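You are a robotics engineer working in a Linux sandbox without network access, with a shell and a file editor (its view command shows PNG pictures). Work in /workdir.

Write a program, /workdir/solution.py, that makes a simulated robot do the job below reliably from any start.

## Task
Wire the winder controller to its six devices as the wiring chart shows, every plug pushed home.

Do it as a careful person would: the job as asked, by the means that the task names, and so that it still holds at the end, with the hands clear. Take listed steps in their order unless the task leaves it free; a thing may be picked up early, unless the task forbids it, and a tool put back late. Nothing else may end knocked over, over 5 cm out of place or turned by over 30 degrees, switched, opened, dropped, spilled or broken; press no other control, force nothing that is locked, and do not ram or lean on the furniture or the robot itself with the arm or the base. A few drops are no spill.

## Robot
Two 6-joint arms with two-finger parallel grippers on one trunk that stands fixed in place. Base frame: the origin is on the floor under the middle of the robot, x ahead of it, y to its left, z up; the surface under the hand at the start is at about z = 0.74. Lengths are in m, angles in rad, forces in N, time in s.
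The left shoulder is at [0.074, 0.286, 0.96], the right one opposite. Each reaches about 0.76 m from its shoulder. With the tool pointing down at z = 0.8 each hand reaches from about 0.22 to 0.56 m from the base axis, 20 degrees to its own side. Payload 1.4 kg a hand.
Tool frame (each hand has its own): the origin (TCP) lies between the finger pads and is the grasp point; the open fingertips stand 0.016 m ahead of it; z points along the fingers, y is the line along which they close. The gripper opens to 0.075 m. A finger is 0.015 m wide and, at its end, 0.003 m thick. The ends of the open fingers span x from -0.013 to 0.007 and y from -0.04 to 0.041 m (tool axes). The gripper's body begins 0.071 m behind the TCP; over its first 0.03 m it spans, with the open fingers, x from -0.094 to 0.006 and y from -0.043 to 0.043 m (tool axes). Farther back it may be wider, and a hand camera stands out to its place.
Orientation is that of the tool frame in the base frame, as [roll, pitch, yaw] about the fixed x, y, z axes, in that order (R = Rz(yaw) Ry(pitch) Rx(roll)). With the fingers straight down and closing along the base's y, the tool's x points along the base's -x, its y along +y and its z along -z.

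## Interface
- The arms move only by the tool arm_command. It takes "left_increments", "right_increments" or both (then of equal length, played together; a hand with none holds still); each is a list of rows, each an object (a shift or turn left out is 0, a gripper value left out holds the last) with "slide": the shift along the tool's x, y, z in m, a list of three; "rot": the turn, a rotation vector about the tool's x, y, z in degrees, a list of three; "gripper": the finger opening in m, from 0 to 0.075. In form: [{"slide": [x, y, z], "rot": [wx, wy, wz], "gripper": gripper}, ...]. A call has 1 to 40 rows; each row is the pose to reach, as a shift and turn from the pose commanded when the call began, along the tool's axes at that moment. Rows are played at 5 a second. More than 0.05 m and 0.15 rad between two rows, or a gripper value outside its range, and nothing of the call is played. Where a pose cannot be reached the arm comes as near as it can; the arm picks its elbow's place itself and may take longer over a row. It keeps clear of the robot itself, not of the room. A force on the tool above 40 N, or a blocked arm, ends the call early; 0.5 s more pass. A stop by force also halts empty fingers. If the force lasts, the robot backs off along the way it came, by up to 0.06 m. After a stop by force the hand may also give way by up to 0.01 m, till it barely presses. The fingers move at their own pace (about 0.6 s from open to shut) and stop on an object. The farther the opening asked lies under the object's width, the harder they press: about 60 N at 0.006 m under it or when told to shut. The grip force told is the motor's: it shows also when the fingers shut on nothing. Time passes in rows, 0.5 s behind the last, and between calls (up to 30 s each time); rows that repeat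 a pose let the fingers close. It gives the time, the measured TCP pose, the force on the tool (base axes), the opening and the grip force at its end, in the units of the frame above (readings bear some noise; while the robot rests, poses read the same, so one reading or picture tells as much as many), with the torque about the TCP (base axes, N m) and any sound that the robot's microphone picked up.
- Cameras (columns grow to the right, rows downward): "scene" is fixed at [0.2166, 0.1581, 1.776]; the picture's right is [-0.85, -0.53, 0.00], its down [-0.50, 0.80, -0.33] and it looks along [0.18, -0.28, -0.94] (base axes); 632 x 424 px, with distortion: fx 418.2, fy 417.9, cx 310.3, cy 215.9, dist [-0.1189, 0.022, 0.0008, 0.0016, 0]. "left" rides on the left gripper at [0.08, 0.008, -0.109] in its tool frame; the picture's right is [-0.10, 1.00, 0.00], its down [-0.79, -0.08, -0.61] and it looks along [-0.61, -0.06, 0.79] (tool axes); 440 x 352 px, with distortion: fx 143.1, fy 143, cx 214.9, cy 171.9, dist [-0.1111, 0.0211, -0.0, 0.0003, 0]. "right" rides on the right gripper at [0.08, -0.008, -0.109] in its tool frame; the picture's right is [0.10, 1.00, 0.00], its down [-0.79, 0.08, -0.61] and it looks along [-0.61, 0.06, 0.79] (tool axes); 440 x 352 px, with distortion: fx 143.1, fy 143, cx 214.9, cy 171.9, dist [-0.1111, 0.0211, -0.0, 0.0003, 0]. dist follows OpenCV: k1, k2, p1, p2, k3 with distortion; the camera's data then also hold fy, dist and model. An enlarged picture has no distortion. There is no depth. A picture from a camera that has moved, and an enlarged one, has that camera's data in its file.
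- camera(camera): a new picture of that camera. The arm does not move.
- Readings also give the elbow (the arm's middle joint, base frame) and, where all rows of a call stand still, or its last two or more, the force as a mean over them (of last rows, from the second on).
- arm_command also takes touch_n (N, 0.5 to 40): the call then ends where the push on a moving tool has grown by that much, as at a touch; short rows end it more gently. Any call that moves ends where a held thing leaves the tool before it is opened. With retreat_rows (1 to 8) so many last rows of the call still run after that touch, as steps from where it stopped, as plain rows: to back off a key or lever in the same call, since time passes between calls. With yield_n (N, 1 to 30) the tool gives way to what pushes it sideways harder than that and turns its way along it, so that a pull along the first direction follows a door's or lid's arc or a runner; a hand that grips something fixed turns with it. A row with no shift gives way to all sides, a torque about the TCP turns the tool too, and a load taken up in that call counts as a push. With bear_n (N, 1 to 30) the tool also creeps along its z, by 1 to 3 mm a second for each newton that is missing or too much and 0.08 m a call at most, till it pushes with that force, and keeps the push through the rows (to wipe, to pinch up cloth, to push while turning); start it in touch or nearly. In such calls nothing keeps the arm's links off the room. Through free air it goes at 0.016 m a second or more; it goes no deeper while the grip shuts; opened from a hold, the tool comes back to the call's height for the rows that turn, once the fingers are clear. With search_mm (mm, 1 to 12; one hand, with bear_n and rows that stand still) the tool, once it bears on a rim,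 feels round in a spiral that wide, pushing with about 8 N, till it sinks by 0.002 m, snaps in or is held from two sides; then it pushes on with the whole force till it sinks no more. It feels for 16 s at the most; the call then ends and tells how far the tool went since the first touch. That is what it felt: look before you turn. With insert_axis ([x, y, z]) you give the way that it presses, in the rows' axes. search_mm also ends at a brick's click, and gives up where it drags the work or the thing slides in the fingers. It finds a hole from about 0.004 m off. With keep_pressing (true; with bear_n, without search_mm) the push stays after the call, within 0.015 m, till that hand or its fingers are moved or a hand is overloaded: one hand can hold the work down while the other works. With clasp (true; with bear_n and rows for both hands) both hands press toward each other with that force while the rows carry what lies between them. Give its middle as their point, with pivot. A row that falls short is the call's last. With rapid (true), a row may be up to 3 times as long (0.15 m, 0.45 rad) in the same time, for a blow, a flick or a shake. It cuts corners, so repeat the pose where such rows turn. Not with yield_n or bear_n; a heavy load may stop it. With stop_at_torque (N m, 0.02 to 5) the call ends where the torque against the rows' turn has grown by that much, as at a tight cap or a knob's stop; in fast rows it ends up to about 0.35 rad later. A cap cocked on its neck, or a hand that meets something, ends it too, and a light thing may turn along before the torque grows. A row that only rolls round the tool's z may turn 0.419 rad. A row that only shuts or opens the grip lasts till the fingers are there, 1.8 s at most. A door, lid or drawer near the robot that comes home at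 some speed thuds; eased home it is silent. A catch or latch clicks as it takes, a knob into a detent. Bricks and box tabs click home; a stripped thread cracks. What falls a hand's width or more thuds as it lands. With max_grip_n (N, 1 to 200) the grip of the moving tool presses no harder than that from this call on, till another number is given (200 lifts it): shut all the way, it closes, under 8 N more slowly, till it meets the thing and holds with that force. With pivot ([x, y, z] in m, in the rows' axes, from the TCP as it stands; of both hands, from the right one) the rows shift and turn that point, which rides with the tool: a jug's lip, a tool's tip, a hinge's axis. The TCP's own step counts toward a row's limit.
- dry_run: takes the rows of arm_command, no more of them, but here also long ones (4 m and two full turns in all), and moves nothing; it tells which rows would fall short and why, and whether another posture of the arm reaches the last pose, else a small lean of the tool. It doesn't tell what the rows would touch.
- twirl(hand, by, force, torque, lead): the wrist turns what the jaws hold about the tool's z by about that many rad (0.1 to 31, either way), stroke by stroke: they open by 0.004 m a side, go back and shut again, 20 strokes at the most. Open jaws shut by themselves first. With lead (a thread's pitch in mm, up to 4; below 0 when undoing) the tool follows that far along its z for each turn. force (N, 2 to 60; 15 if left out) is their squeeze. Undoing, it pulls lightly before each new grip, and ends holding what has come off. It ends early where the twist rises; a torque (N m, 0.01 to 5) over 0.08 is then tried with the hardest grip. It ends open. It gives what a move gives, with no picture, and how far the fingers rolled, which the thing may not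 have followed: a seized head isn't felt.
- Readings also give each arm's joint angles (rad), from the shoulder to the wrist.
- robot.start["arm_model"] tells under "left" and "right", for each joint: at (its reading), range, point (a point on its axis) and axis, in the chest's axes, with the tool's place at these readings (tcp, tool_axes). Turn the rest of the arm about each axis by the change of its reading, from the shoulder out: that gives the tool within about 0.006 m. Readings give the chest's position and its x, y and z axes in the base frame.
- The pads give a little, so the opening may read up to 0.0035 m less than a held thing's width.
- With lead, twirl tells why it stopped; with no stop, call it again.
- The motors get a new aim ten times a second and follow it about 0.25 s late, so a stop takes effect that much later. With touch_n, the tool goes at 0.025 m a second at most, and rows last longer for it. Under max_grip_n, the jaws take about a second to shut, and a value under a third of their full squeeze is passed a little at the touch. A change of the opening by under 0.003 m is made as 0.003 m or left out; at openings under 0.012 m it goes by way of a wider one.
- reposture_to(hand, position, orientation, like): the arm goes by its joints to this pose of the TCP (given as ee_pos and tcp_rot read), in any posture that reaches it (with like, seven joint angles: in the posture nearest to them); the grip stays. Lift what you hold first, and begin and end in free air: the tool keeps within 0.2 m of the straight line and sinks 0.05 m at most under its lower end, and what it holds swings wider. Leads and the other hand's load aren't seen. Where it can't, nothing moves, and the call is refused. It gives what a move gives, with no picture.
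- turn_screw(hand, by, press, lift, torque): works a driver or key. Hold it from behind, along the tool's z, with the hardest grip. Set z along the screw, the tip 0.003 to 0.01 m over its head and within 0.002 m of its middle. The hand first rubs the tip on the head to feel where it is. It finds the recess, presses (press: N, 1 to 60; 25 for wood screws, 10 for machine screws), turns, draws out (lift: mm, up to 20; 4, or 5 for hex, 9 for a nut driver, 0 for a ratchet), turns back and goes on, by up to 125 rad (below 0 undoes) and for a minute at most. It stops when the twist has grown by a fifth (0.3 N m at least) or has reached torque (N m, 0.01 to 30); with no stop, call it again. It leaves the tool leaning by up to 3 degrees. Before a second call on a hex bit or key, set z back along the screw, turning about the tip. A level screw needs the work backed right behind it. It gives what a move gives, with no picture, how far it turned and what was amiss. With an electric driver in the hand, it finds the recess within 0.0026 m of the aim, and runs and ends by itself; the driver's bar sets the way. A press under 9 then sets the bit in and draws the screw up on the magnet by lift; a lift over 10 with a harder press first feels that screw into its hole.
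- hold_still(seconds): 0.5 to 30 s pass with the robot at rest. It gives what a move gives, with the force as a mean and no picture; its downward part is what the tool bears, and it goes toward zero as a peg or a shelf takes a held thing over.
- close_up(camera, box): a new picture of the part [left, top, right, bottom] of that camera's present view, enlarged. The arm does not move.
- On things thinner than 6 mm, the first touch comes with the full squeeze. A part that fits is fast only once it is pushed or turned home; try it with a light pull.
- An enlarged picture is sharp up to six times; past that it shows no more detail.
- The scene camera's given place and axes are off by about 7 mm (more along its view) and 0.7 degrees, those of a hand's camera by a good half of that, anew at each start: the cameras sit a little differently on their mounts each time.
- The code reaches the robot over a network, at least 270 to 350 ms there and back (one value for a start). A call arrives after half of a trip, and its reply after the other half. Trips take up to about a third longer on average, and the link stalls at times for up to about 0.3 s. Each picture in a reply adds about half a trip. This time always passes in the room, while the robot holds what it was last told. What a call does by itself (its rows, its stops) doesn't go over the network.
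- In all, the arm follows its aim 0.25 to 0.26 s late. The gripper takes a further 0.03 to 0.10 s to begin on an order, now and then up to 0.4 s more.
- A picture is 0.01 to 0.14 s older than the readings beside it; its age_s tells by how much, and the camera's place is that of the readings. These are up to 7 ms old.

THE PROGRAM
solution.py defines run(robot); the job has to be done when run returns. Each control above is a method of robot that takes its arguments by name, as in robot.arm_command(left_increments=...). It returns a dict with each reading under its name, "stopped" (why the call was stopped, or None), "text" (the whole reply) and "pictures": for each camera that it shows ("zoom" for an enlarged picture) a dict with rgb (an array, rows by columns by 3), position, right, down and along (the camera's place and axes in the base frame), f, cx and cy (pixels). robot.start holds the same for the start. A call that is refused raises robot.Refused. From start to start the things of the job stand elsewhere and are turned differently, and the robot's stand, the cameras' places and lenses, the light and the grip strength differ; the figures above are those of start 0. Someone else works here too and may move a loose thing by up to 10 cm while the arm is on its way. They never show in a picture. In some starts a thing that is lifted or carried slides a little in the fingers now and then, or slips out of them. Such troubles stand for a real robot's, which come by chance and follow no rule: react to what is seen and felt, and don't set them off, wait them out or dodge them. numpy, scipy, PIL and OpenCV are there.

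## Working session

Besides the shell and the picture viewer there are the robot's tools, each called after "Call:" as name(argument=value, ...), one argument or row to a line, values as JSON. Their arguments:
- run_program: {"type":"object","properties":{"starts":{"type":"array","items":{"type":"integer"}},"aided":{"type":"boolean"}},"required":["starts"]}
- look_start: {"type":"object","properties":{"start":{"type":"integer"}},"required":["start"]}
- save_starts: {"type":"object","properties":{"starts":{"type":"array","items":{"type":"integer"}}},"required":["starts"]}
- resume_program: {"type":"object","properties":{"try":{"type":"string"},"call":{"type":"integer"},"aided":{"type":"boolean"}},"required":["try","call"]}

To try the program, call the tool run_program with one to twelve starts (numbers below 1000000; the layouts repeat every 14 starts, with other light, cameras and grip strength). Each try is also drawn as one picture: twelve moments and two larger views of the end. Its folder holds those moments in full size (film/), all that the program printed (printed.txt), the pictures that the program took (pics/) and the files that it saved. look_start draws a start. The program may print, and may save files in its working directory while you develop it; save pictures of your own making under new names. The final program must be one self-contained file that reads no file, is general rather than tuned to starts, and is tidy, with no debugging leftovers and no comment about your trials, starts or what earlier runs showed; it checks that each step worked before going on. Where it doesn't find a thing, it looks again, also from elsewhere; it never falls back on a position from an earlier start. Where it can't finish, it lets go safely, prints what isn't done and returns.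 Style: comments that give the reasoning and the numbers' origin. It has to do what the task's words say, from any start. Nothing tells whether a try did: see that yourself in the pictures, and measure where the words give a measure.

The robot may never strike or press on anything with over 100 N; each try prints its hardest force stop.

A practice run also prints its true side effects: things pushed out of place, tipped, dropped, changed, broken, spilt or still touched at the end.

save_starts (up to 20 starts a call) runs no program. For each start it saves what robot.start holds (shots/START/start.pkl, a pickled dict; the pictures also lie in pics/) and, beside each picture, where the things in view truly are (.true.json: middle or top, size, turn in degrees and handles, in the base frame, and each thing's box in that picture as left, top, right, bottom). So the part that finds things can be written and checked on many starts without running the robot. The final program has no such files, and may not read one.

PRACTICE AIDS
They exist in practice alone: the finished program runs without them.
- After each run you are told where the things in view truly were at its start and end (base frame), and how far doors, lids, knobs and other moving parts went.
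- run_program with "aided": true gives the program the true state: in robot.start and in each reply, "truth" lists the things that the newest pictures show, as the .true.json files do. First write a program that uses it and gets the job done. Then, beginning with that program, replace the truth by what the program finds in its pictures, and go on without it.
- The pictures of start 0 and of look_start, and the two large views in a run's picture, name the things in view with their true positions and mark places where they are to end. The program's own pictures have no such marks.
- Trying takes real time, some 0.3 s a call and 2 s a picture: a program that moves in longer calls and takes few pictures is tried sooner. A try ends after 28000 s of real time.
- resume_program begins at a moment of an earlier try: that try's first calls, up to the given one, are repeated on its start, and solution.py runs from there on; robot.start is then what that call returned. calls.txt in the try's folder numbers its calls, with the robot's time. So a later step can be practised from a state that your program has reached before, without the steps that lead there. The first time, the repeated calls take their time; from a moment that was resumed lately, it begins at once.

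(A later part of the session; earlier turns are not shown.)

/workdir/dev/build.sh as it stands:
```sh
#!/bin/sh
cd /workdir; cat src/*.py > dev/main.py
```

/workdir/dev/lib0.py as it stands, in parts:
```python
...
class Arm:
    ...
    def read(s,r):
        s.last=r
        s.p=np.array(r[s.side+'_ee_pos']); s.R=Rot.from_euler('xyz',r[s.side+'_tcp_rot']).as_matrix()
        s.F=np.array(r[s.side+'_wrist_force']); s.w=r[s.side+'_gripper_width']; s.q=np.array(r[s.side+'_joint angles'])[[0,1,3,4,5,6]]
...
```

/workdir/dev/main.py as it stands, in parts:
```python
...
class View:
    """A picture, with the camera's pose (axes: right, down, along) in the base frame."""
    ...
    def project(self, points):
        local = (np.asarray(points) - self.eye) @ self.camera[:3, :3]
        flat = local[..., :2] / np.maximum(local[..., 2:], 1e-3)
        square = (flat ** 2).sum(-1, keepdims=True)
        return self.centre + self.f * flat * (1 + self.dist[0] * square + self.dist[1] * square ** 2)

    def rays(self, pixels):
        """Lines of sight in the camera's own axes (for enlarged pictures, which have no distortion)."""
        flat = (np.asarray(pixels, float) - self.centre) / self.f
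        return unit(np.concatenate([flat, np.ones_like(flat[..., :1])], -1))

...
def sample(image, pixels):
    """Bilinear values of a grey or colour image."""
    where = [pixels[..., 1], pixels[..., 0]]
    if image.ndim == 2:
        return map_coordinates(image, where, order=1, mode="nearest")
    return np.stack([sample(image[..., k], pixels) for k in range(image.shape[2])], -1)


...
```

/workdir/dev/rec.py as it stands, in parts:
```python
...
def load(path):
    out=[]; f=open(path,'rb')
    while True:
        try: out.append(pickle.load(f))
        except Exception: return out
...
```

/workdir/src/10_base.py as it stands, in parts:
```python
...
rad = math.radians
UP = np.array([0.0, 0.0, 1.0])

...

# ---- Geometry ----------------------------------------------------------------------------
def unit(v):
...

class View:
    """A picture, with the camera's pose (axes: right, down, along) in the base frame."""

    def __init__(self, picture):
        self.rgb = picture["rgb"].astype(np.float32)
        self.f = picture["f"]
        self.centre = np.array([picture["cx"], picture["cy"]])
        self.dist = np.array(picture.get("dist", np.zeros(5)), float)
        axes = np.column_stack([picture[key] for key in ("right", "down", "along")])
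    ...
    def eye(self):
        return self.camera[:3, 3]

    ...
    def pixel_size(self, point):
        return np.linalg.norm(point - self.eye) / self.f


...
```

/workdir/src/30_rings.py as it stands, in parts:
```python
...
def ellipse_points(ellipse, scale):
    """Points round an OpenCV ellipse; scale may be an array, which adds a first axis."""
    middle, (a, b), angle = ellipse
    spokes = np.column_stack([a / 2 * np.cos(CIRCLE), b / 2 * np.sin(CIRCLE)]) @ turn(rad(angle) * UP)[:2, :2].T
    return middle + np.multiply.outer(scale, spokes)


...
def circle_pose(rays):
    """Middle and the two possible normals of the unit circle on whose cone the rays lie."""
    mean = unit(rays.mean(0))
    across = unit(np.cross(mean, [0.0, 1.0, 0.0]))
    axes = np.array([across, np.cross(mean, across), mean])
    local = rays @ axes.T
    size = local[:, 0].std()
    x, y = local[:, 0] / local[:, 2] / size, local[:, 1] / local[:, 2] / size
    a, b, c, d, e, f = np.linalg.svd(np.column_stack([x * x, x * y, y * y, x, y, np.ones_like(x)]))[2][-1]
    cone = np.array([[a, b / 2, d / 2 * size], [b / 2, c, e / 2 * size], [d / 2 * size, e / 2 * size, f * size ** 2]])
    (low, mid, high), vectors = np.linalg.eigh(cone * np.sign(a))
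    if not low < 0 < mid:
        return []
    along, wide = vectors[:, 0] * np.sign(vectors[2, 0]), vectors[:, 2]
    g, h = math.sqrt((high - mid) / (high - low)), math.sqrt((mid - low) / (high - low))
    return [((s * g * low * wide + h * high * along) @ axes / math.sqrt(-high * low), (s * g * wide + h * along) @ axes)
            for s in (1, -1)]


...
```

View /workdir/v/m.png

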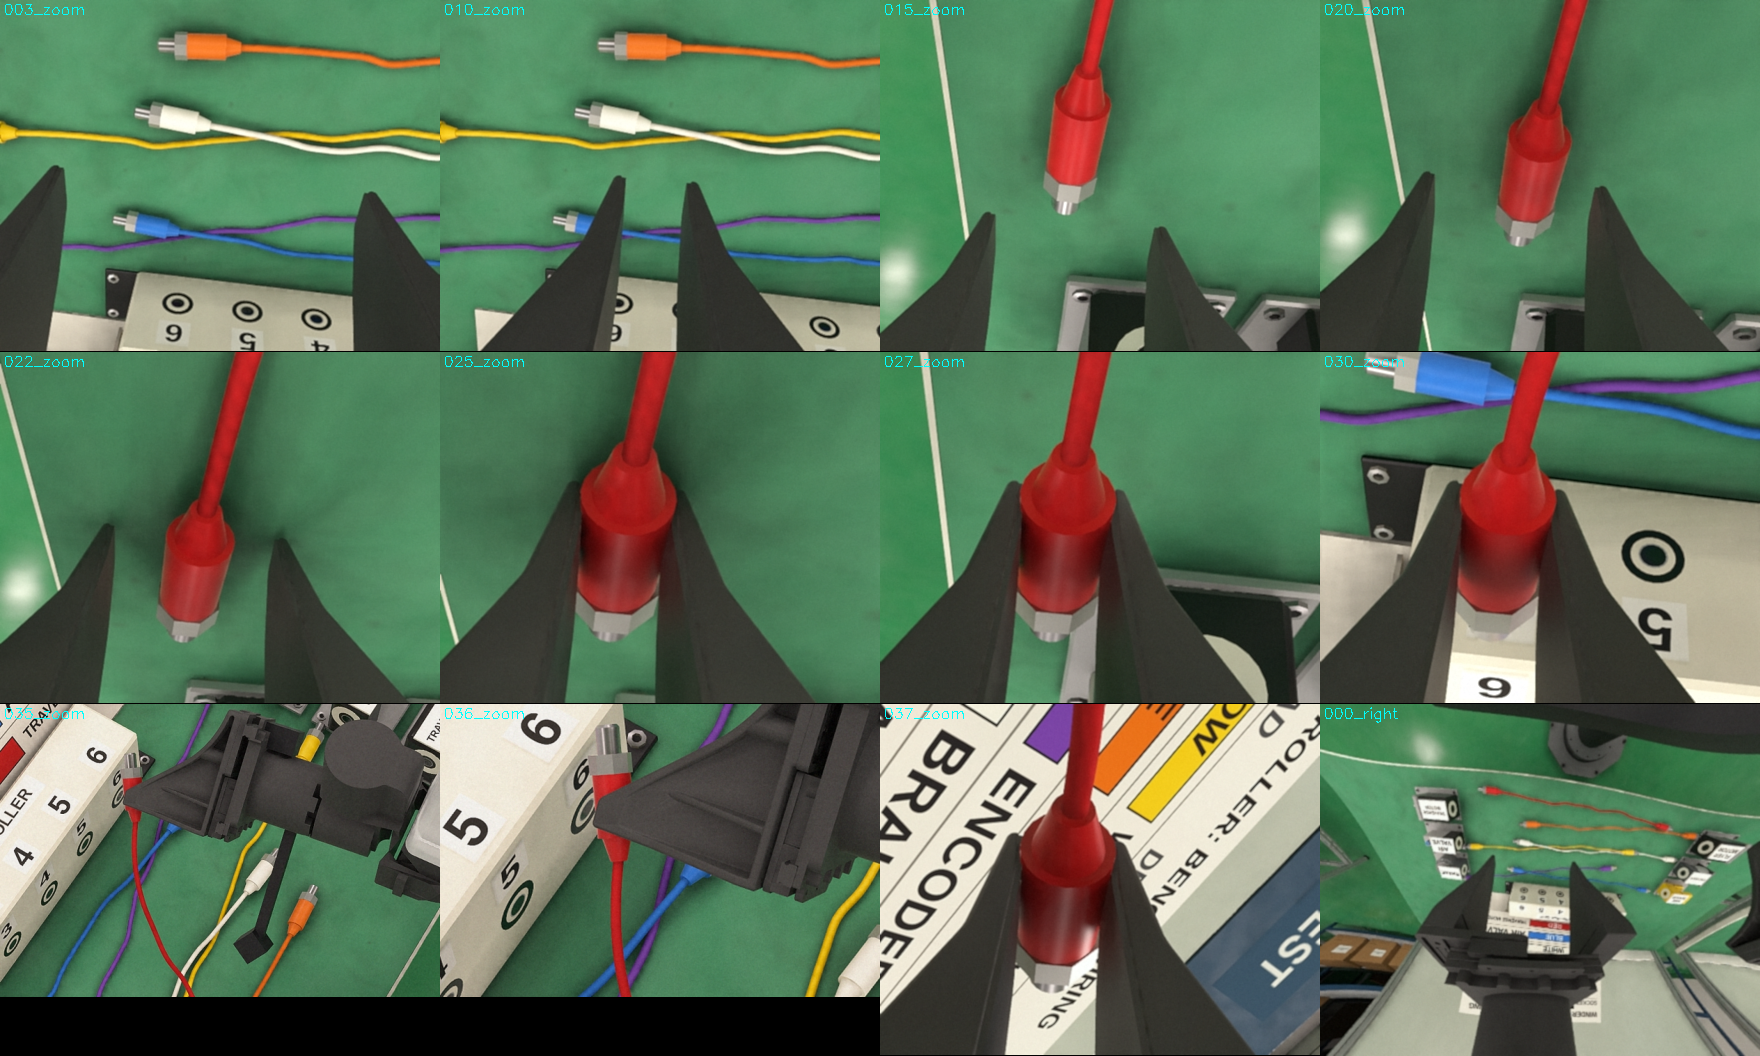

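```bash
cd /workdir; python3 - <<'E'
import re
s=open('src/10_base.py').read()
a=s.index('# ---- Geometry'); b=s.index('class View:')
new='''# ---- Geometry: these work on single vectors and 4 x 4 poses, and on arrays of them -----------
def norm(v):
    return np.linalg.norm(v, axis=-1)


def unit(v):
    return v / norm(v)[..., None]


def dot(a, b):
    return (a * b).sum(-1)


def apply(rotation, v):
    return (rotation @ np.asarray(v)[..., None])[..., 0]


def turn(axis, angle=1.0):
    """Rotation matrix for a turn about the axis by its length times the angle."""
    vector = np.asarray(angle, float)[..., None] * axis
    return Rotation.from_rotvec(vector.reshape(-1, 3)).as_matrix().reshape(*vector.shape, 3)


def turn_vector(matrix):
    return Rotation.from_matrix(matrix).as_rotvec()


def wrap(angle):
    return (angle + math.pi) % (2 * math.pi) - math.pi


def level(heading):
    return np.stack([np.cos(heading), np.sin(heading), np.zeros_like(heading)], -1)


def heading_of(v):
    return np.arctan2(v[..., 1], v[..., 0])


def angle_about(axis, a, b):
    """The turn about the axis that brings a in line with b."""
    return np.arctan2(dot(axis, np.cross(a, b)), dot(a, b) - dot(a, axis) * dot(b, axis))


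def pose(rotation, position):
    t = np.zeros(np.broadcast_shapes(np.shape(rotation)[:-2], np.shape(position)[:-1]) + (4, 4))
    t[..., :3, :3], t[..., :3, 3], t[..., 3, 3] = rotation, position, 1
    return t


def inverse(t):
    back = np.swapaxes(t[..., :3, :3], -1, -2)
    return pose(back, -apply(back, t[..., :3, 3]))


def carry(t, points):
    return apply(t[..., :3, :3], points) + t[..., :3, 3]


def shifted(t, shift):
    return pose(t[..., :3, :3], t[..., :3, 3] + shift)


def between(a, b, share):
    rotation = turn(turn_vector(b[:3, :3] @ a[:3, :3].T), share) @ a[:3, :3]
    return pose(rotation, a[:3, 3] + np.multiply.outer(share, b[:3, 3] - a[:3, 3]))


def gap(a, b):
    """Distance and angle between two poses."""
    return norm(a[:3, 3] - b[:3, 3]), norm(turn_vector(a[:3, :3] @ b[:3, :3].T))


def frame(middle, axis):
    """The frame of a plug or socket: x along its axis, y level."""
    across = unit(np.cross(UP, axis))
    return pose(np.stack([axis, across, np.cross(axis, across)], -1), middle)


def tool_axes(heading, tilt):
    """Fingers down and tilted forward along the heading, the camera behind them."""
    return turn(UP, heading) @ turn(ACROSS, math.pi - np.asarray(tilt))


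class Chain:
    """An arm's kinematics: a base turn, three parallel pitch joints and two wrist joints that cross."""
    JOINTS = [0, 1, 3, 4, 5, 6]                    # the third of the seven readings is a dummy

    def __init__(self, start, side):
        model = start["arm_model"][side]
        chest = pose(np.array(start["chest axes"]).T, start["chest position"])
        self.zero, self.limits, point, axis = (np.array(model[key])[self.JOINTS]
                                               for key in ("at", "range", "point", "axis"))
        self.point, self.axis = carry(chest, point), unit(apply(chest[:3, :3], axis))
        self.tool = chest @ pose(Rotation.from_matrix(np.array(model["tool_axes"]).T).as_matrix(), model["tcp"])
        self.wrist = self.point[4] + self.axis[4] * dot(self.point[5] - self.point[4], self.axis[4])
        self.wrist_in_tool = carry(inverse(self.tool), self.wrist)

    def forward(self, joints):
        rotations = turn(self.axis, joints - self.zero)
        links = pose(rotations, self.point - apply(rotations, self.point))
        tool = self.tool
        for k in range(5, -1, -1):
            tool = links[..., k, :, :] @ tool
        return tool

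    def solve(self, tool):
        """Joint angles for a tool pose, and the elbow's bend (below 0: out of reach)."""
        axis, point, pitch = self.axis, self.point, self.axis[1]
        wrist = carry(tool, self.wrist_in_tool)
        base = angle_about(axis[0], self.wrist - point[0], wrist - point[0])
        undo = turn(axis[0], -base)
        rest = undo @ tool[..., :3, :3] @ self.tool[:3, :3].T
        # The wrist's swing alone takes the last axis out of the arm's plane.
        swing = np.arcsin(np.clip(dot(pitch, rest @ axis[5]), -1, 1)) - math.asin(pitch @ axis[5])
        swing = swing * np.sign(np.linalg.det([pitch, axis[4], axis[5]]))
        swung = turn(axis[4], swing)
        total = angle_about(pitch, swung @ axis[5], rest @ axis[5])
        pitched = turn(pitch, total)
        spin = angle_about(axis[5], axis[4], np.swapaxes(pitched @ swung, -1, -2) @ rest @ axis[4])
        # Upper arm and forearm make a triangle with the line from the shoulder to the fourth joint.
        line = apply(undo, wrist - point[0]) + point[0] - pitched @ (self.wrist - point[3]) - point[1]
        upper, fore = point[2] - point[1], point[3] - point[2]
        cosine = (dot(line, line) - upper @ upper - fore @ fore) / (2 * norm(upper) * norm(fore))
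        bend = np.arccos(np.clip(cosine, -1, 1))
        elbow = bend - angle_about(pitch, upper, fore)
        shoulder = angle_about(pitch, upper + turn(pitch, elbow) @ fore, line)
        joints = self.zero + np.stack([base, shoulder, elbow, wrap(total - shoulder - elbow), swing, spin], -1)
        joints[..., 5] = wrap(joints[..., 5])
        return joints, np.where(cosine < 1, bend, 1 - cosine)


'''
s=s[:a]+new+s[b:]
s=s.replace('UP = np.array([0.0, 0.0, 1.0])','AHEAD, ACROSS, UP = np.eye(3)')
s=s.replace('return np.linalg.norm(point - self.eye) / self.f','return norm(point - self.eye) / self.f')
open('src/10_base.py','w').write(s)
s=open('src/30_rings.py').read()
s=s.replace('turn(rad(angle) * UP)','turn(UP, rad(angle))').replace('np.cross(mean, [0.0, 1.0, 0.0])','np.cross(mean, ACROSS)')
open('src/30_rings.py','w').write(s)
E
sh dev/build.sh; cat > dev/t9.py <<'E'
import sys,pickle,time; sys.path.insert(0,'dev')
from main import *
np.set_printoptions(precision=4,suppress=True,linewidth=170)
st=pickle.load(open('shots/0/start.pkl','rb'))
c=Chain(st,'right'); q=c.zero+np.random.uniform(-.4,.4,(10000,6)); t=time.time(); T=c.forward(q); print(time.time()-t); q2,b=c.solve(T); print(time.time()-t,np.abs(q2-q).max())
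print(tool_axes(rad(90),rad(30)), c.point, c.axis, c.wrist_in_tool)
t=time.time()
for k in range(100): c.solve(c.forward(q[k]))
print(time.time()-t)
log=pickle.load(open('runs/005_start0/log.pkl','rb')); print(type(log),log[0].keys() if isinstance(log[0],dict) else [type(x) for x in log[0]])
E
python3 dev/t9.py; grep -n "def snap" -A12 dev/lib0.py
```

```text
0.029869556427001953
0.043973684310913086 0.00025051204457526843
[[-0.    -1.     0.   ]
 [-0.866  0.     0.5  ]
 [-0.5    0.    -0.866]] [[ 0.0599 -0.3002  0.9192]
 [ 0.0794 -0.2959  0.9601]
 [ 0.1187 -0.2873  1.221 ]
 [ 0.3617 -0.234   1.2624]
 [ 0.4007 -0.2256  1.1886]
 [ 0.3623 -0.2336  1.1531]] [[ 0.      0.      1.    ]
 [-0.2141  0.9768  0.    ]
 [-0.2141  0.9768  0.    ]
 [-0.2141  0.9768  0.    ]
 [-0.9768 -0.2141 -0.0056]
 [ 0.004   0.0082 -1.    ]] [-0.044  -0.     -0.1663]
0.02615952491760254
<class 'list'> dict_keys(['pic', 'tag', 'cam', 'truth', 'p', 'R', 'q', 'w', 'cp', 'cR'])
70:def snap(robot,arm,box=None,tag=''):
71-    cam=arm if isinstance(arm,str) else arm.side
72-    r=robot.camera(camera=cam) if box is None else robot.close_up(camera=cam,box=[float(b) for b in box])
73-    pic=list(r['pictures'].values())[0]
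74-    LOG.append(dict(pic=pic,tag=tag,cam=cam,truth=r.get('truth'),**({} if isinstance(arm,str) else dict(p=arm.p,R=arm.R,q=arm.q,w=arm.w,cp=arm.cp,cR=arm.cR))))
75-    return pic
76-def savelog(): pickle.dump(LOG,open('log.pkl','wb'))
77-def boxat(pic,P,zoom):
78-    u,v=proj(pic,P)[0]; h,w=pic['rgb'].shape[:2]
79-    return [u-w/zoom/2,v-h/zoom/2,u+w/zoom/2,v+h/zoom/2]
80-def settle(a,K,p,R,n=3,tol=0.0008):
81-    # plain integral correction on the readings
82-    for i in range(n):
```

```bash
cd /workdir; cat > dev/t10.py <<'E'
import sys,pickle,time,glob; sys.path.insert(0,'dev')
from main import *
np.set_printoptions(precision=2,suppress=True,linewidth=170)
def apexes(view,light,guess):
    """guess: 2 pixels"""
    out=[]
    mm=0.001*view.f/0.148
    for g in guess:
        inner=sample(light,g+np.array([[0,22*mm]]))
        dark=(light<75).astype(np.uint8)
        dark=cv2.morphologyEx(dark,cv2.MORPH_OPEN,np.ones((3,3)))
        n,lab=cv2.connectedComponents(dark)
        rows,cols=np.nonzero(dark); near=np.hypot(cols-g[0],rows-g[1])<12*mm
        ok=np.isin(lab[rows,cols],np.unique(lab[-1]))&near
        top=rows[ok].min(); s=ok&(rows<top+1.5*mm)
        out.append([cols[s].mean(),top-0.5])
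    return np.array(out)
log=pickle.load(open('runs/005_start0/log.pkl','rb'))
F=[l for l in log if l['tag']=='fingers']; A=[]
for l in F[:4]:
    v=View(l['pic']); T=pose(l['R'],l['p']); P=np.array([[0.002,s*(l['w']+0.003)/2,0.016] for s in (1,-1)])
    g=v.project(carry(T,P)); a=apexes(v,cv2.GaussianBlur(v.rgb.max(2),(0,0),0.8),g); r=v.rays(a); r=r/r[:,2:]
    print(l['w'],g.ravel(),a.ravel(),norm(r[0]-r[1])); A.append((l['w'],norm(r[0]-r[1])))
A=np.array(A); k,c=np.polyfit(A[:,0],A[:,1],1); print('depth',1/k,'spread',c/k, 'stated',carry(inverse(v.camera),carry(T,P))*1000)
for f in sorted(glob.glob('runs/007*/survey.pkl')):
    V,M,st=pickle.load(open(f,'rb'))
    for side in ('left','right'):
        vs=[v for v in V if v.arm==side and v.tag=='fingers']; v=vs[0]
        light=np.max([cv2.GaussianBlur(w.rgb.astype(np.float32).max(2),(0,0),0.8) for w in vs],0)
        P=np.array([[0.002,s*(v.width+0.003)/2,0.016] for s in (1,-1)]); g=v.project(carry(v.tool,P)); a=apexes(v,light,g)
        r=v.rays(a); Pc=carry(inverse(v.camera),carry(v.tool,P))
        def res(t):
            q=Pc-t[:3]; q=q@turn(UP,t[3]); return ((unit(q)-r)[:,:2]*148).ravel()
        x=least_squares(res,np.zeros(4)).x
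        print(f[-17:-11],side,[round(w.centre[0],1) for w in vs],v.width,(inverse(v.tool)@v.camera)[:3,:3]@x[:3]*1000,np.degrees(x[3]).round(2),np.percentile(light,[5,20,60]))
E
python3 dev/t10.py
```

```text
0.0751 [362.47 203.16  73.17 179.28] [370.43 192.5   55.43 165.5 ] 0.5738918172859369
0.05 [316.88 199.37 120.57 183.21] [321.71 188.5  107.16 170.5 ] 0.3908244363779251
0.0301 [280.75 196.07 158.1  185.98] [282.2  185.5  147.89 173.5 ] 0.24476828592624703
0.0149 [253.28 193.8  186.96 188.35] [252.28 182.5  178.72 176.5 ] 0.13398245990206434
depth 0.1367894213141561 spread 0.0034180183538000198 stated [[  9.05 -14.59 148.53]
 [ -8.77 -15.94 147.49]]
start0 left [np.float64(221.7), np.float64(221.7), np.float64(221.7)] 0.0751 [-0.67  1.44 -0.88] 0.07 [ 52.16 156.94 217.01]
start0 right [np.float64(219.5), np.float64(219.5), np.float64(219.5)] 0.0751 [-7.98  2.32  8.18] 0.2 [ 55.83 155.9  212.19]
start3 left [np.float64(221.4), np.float64(221.4), np.float64(221.4)] 0.0751 [-3.4   0.18  5.71] -0.08 [ 44.16 119.78 180.11]
start3 right [np.float64(218.4), np.float64(218.4), np.float64(218.4)] 0.0751 [-4.87  2.28  0.72] 0.31 [ 54.   153.33 212.49]
start5 left [np.float64(221.7), np.float64(221.7), np.float64(221.7)] 0.075 [-4.9  -1.51  3.28] -0.35 [ 52.32 151.59 199.78]
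start5 right [np.float64(220.5), np.float64(220.5), np.float64(220.5)] 0.075 [ 2.27 -2.5  -5.58] -0.22 [ 49.19 143.59 209.4 ]
start9 left [np.float64(218.4), np.float64(218.4), np.float64(218.4)] 0.075 [-2.44 -0.89  0.4 ] 0.55 [ 50.81 136.1  225.9 ]
start9 right [np.float64(217.1), np.float64(217.1), np.float64(217.1)] 0.075 [-5.49  2.07  3.87] -0.21 [ 60.96 148.95 237.8 ]
```

```bash
cd /workdir; cat > dev/t11.py <<'E'
import sys,pickle,time,glob; sys.path.insert(0,'dev')
from main import *
# z, front x, rear x, thickness
FINGER=np.array([[16,-6,4,3],[4,-15,6,7],[-20,-38,7,19],[-35,-51,7,28],[-50,-80,7,36],[-62,-94,7,42]])/1000
def sections(w):
    return np.array([[[[x,s*(w/2+y),z] for x in (f,r) for y in (0,t)] for z,f,r,t in FINGER] for s in (1,-1)])
log=pickle.load(open('runs/005_start0/log.pkl','rb')); out=[]
st=pickle.load(open('runs/005_start0/start.pkl','rb'))
items=[l for l in log if l['tag']=='fingers'][2:4]+[dict(pic=st['pictures']['right'],w=0.075,p=st['right_ee_pos'],R=Rotation.from_euler('xyz',st['right_tcp_rot']).as_matrix())]
for l in items:
    v=View(l['pic']); T=pose(l['R'],l['p']); v.camera[:3,3]+=T[:3,:3]@np.array([-6,2.3,8.2])/1000
    im=cv2.resize(np.clip(v.rgb[...,::-1]*1.8,0,255).astype(np.uint8),None,fx=2,fy=2)
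    for fing in sections(l['w']):
        px=(v.project(carry(T,fing))*2+0.5)
        for a,b in zip(px,px[1:]):
            cv2.polylines(im,[cv2.convexHull(np.r_[a,b].astype(np.int32))],True,(0,0,255),1)
    out.append(im[:, 140:740])
cv2.imwrite('v/m.png',np.hstack(out))
E
python3 dev/t11.py
```

```text
Traceback (most recent call last):
  File "/workdir/dev/t11.py", line 18, in <module>
    cv2.imwrite('v/m.png',np.hstack(out))
                          ~~~~~~~~~^^^^^
ValueError: all the input array dimensions except for the concatenation axis must match exactly, but along dimension 0, the array at index 0 has size 702 and the array at index 2 has size 704
```

View /workdir/v/m.png

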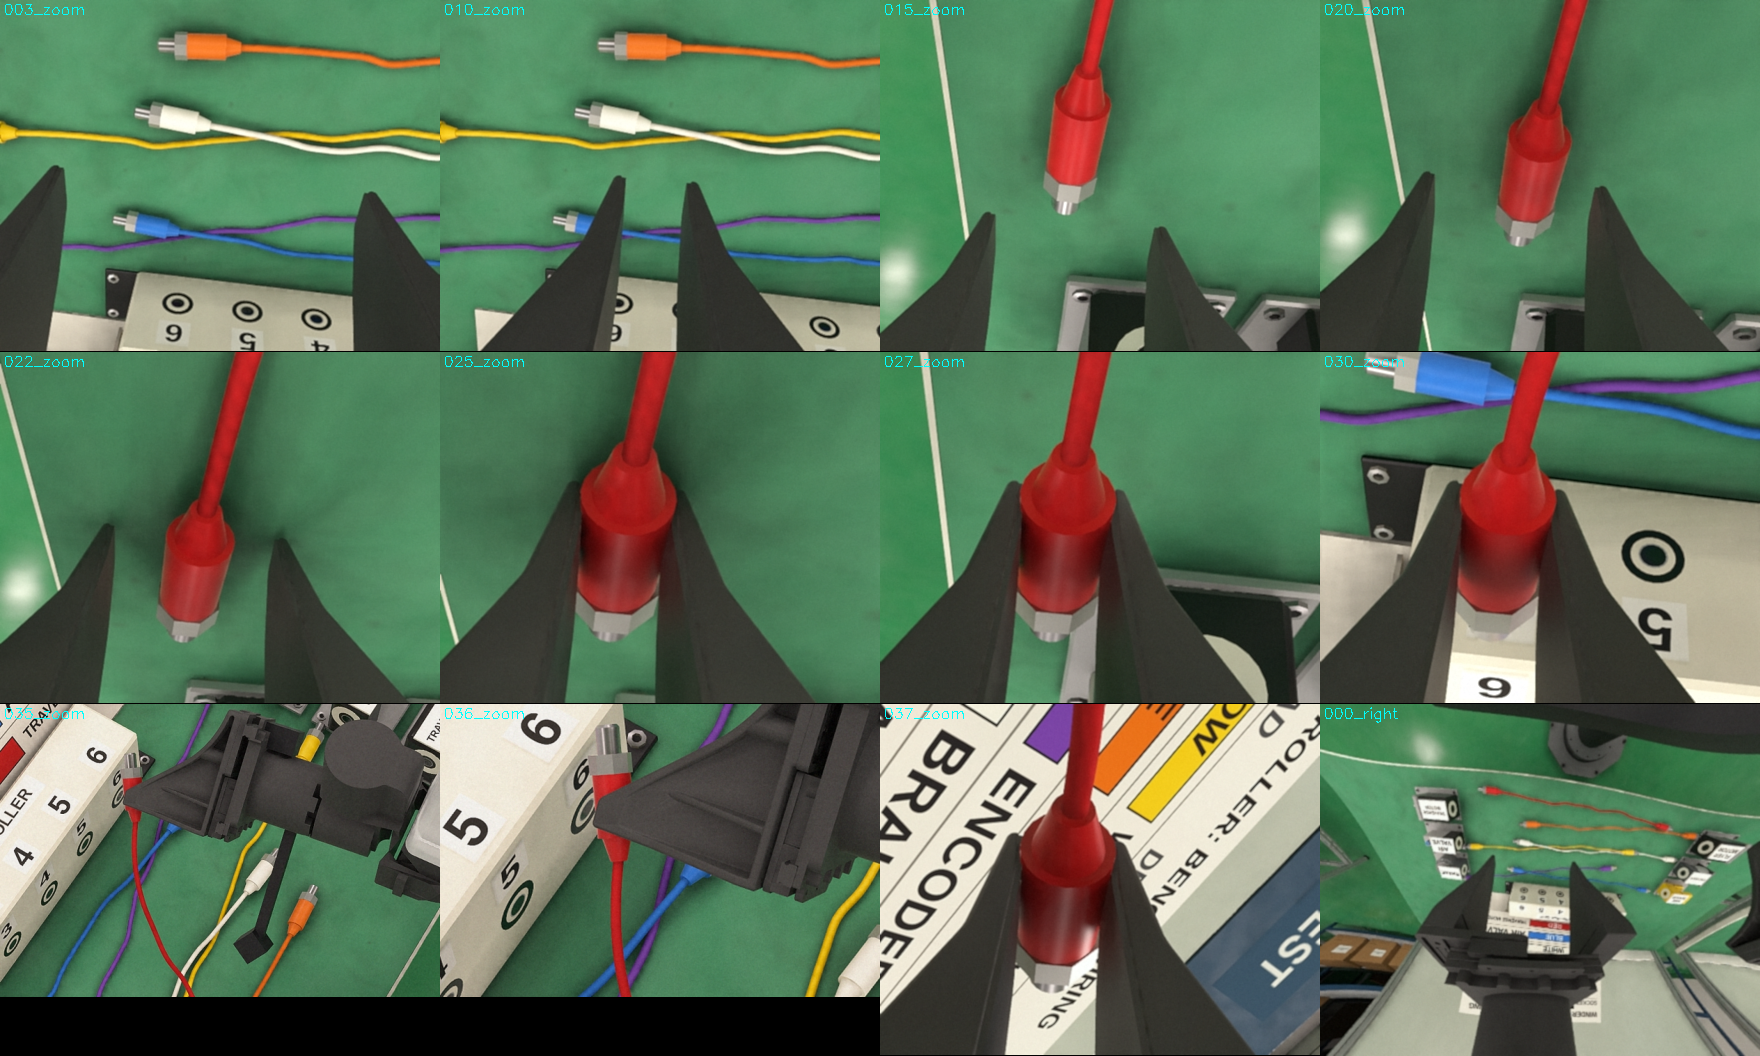

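```bash
cd /workdir; sed -i 's/im\[:, 140:740\]/im[:700, 140:740]/' dev/t11.py; python3 dev/t11.py
```

```text
(no output)
```

View /workdir/v/m.png

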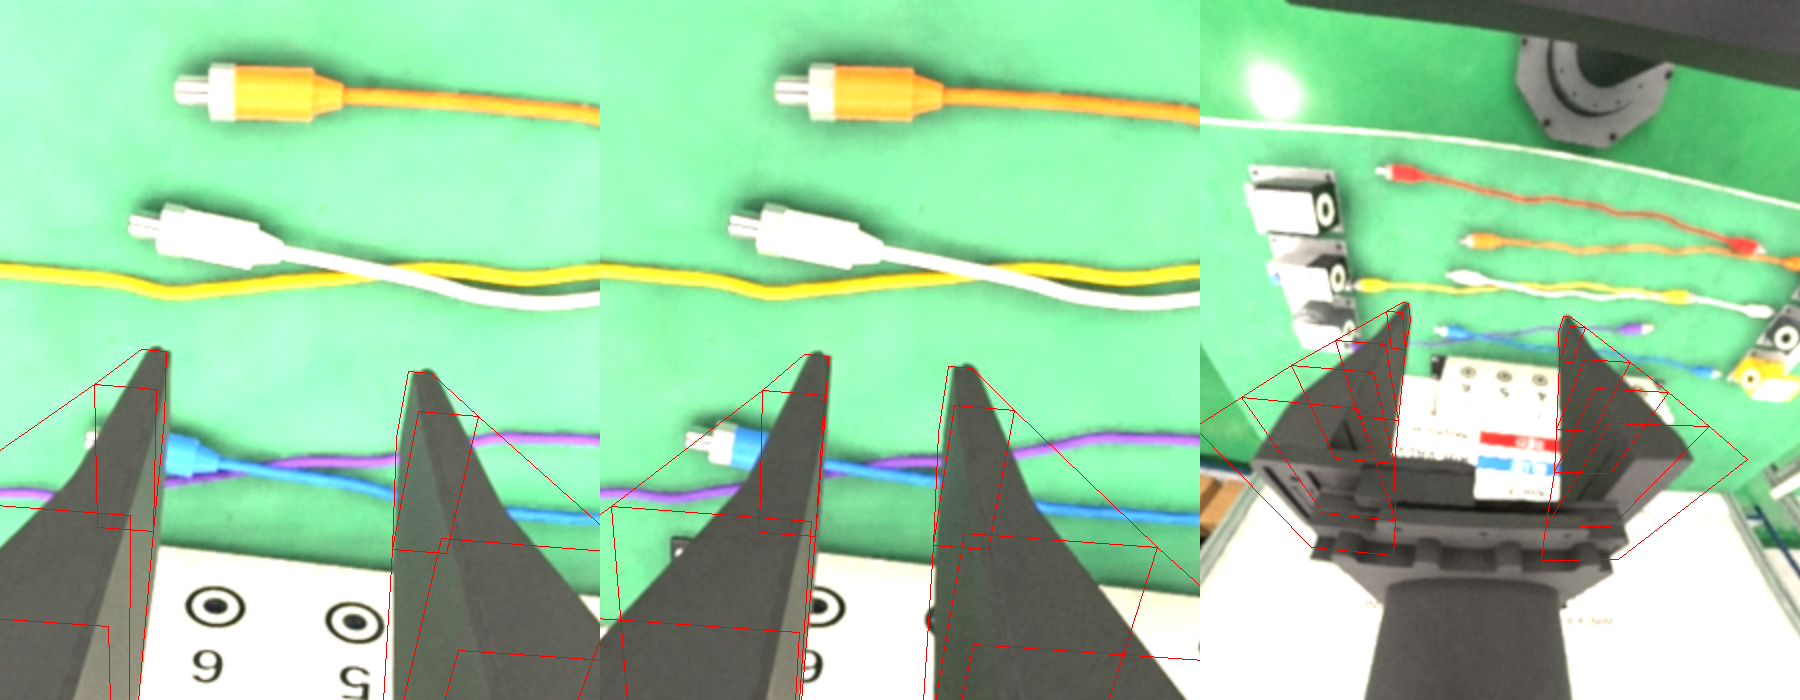

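```bash
cd /workdir; cat > dev/t12.py <<'E'
import sys,pickle,time,glob,json; sys.path.insert(0,'dev')
from main import *
np.set_printoptions(precision=2,suppress=True,linewidth=200)
for s in range(14):
    st=pickle.load(open(f'shots/{s}/start.pkl','rb'))
    for cam in ('left','right'):
        rgb=st['pictures'][cam]['rgb'][:170].astype(np.float32); hsv=cv2.cvtColor(rgb/255,cv2.COLOR_RGB2HSV).reshape(-1,3)
        h,sa,v=hsv.T; h=(h+30)%360-30; o=f'{s:2d}{cam[0]}'
        for lo,hi in ((-30,10),(12,35),(38,65),(110,170),(195,235),(250,300)):
            m=(h>lo)&(h<hi)&(sa>0.4)&(v>0.35)
            if m.sum()>15:
                m2=m&(sa>np.percentile(sa[m],60 if lo!=110 else 0)); o+=' |%4.0f %.2f %.2f'%tuple(np.median(np.c_[h,sa,v][m2],0))
            else: o+=' |'+' '*14
        m=(sa<0.2)&(v>0.7)
        print(o,np.median(rgb.reshape(-1,3)[m],0) if m.any() else '')
E
python3 dev/t12.py
```

```text
 0l |   2 0.77 0.67 |  24 0.73 0.56 |  46 0.82 0.58 | 138 0.45 0.47 |               | 272 0.51 0.58 [209. 211. 197.]
 0r |   2 0.77 0.79 |  24 0.67 0.62 |  50 0.61 0.65 | 137 0.46 0.52 | 213 0.64 0.71 | 273 0.49 0.58 [200. 208. 191.]
 1l |   1 0.77 0.58 |  22 0.72 0.58 |  44 0.85 0.58 | 139 0.42 0.44 |               | 273 0.51 0.55 [218. 213. 201.]
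 1r |   1 0.76 0.66 |  23 0.73 0.67 |  45 0.76 0.65 | 139 0.43 0.47 | 215 0.67 0.61 | 272 0.52 0.59 [226. 226. 210.]
 2l |   2 0.76 0.56 |  28 0.73 0.55 |  45 0.87 0.61 | 140 0.43 0.48 | 212 0.65 0.62 | 273 0.49 0.49 [201. 201. 186.]
 2r |   2 0.77 0.76 |  23 0.64 0.65 |  45 0.70 0.78 | 136 0.41 0.54 | 212 0.63 0.75 | 276 0.49 0.67 [226. 221. 207.]
 3l |   1 0.78 0.60 |  22 0.65 0.55 |  45 0.85 0.61 | 143 0.44 0.45 |               | 270 0.53 0.58 [220. 215. 209.]
 3r |   1 0.76 0.65 |  22 0.67 0.58 |  50 0.67 0.70 | 143 0.43 0.49 |               |               [221. 225. 213.]
 4l |   1 0.74 0.82 |  24 0.67 0.80 |  46 0.81 0.72 | 140 0.45 0.57 |               |               [199.  208.  191.5]
 4r |   2 0.75 0.77 |  23 0.64 0.67 |  51 0.60 0.73 | 137 0.44 0.54 |               |               [199. 209. 188.]
 5l |   2 0.78 0.67 |  23 0.68 0.61 |  46 0.82 0.69 | 138 0.43 0.51 | 211 0.68 0.55 | 273 0.50 0.58 [215. 216. 199.]
 5r |   1 0.76 0.69 |  24 0.67 0.61 |  51 0.67 0.72 | 145 0.46 0.53 | 210 0.68 0.71 | 265 0.50 0.59 [198. 210. 200.]
 6l |   2 0.78 0.48 |  21 0.72 0.51 |  42 0.79 0.61 | 133 0.41 0.42 | 213 0.63 0.56 | 279 0.49 0.51 [208. 194. 177.]
 6r |   2 0.79 0.45 |  21 0.81 0.58 |  45 0.79 0.60 | 136 0.42 0.44 | 215 0.64 0.55 | 275 0.51 0.49 [222. 213. 200.]
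 7l |   0 0.76 0.62 |  23 0.64 0.59 |  46 0.79 0.66 | 145 0.43 0.52 | 213 0.69 0.74 |               [212. 217. 213.]
 7r |   0 0.77 0.66 |  22 0.64 0.64 |  46 0.73 0.70 | 140 0.42 0.52 | 213 0.64 0.69 | 274 0.52 0.62 [226. 222. 215.]
 8l |   1 0.74 0.69 |  22 0.68 0.67 |  46 0.52 0.58 | 140 0.47 0.46 |               |               [203. 199. 187.]
 8r |   2 0.77 0.71 |  22 0.64 0.59 |  49 0.58 0.63 | 132 0.47 0.43 |               | 279 0.47 0.54 [202. 196. 178.]
 9l |   0 0.71 0.54 |  23 0.72 0.67 |  48 0.79 0.69 | 150 0.45 0.52 | 205 0.64 0.54 | 263 0.56 0.70 [218. 226. 225.]
 9r |   0 0.73 0.56 |  22 0.74 0.70 |  48 0.74 0.73 | 148 0.42 0.53 | 211 0.64 0.63 | 267 0.54 0.71 [239. 236. 235.]
10l |   2 0.80 0.69 |  23 0.71 0.61 |  43 0.77 0.68 | 131 0.43 0.40 |               | 282 0.51 0.60 [224. 212. 193.]
10r |   2 0.80 0.72 |  23 0.76 0.67 |  45 0.76 0.71 | 133 0.43 0.46 |               | 281 0.51 0.63 [239. 235. 216.]
11l |   0 0.72 0.78 |  26 0.63 0.76 |  56 0.51 0.79 | 145 0.49 0.51 |               |               [197. 200. 194.]
11r |   0 0.73 0.86 |  25 0.59 0.78 |  56 0.54 0.91 | 143 0.48 0.60 |               | 270 0.52 0.78 [200. 212. 197.]
12l |   1 0.76 0.72 |  23 0.64 0.63 |  47 0.78 0.76 | 143 0.44 0.58 | 213 0.68 0.82 | 270 0.52 0.73 [227. 231. 223.]
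12r |   1 0.78 0.61 |  23 0.72 0.61 |  47 0.74 0.67 | 140 0.43 0.48 | 213 0.67 0.65 | 274 0.53 0.60 [226. 221. 216.]
13l |   1 0.78 0.66 |  21 0.63 0.60 |  43 0.77 0.69 | 140 0.41 0.51 | 213 0.65 0.72 | 276 0.50 0.56 [223. 213. 204.]
13r |   0 0.77 0.65 |  23 0.66 0.65 |  48 0.71 0.69 | 141 0.42 0.51 | 212 0.66 0.71 | 273 0.52 0.63 [231. 227. 219.]
```

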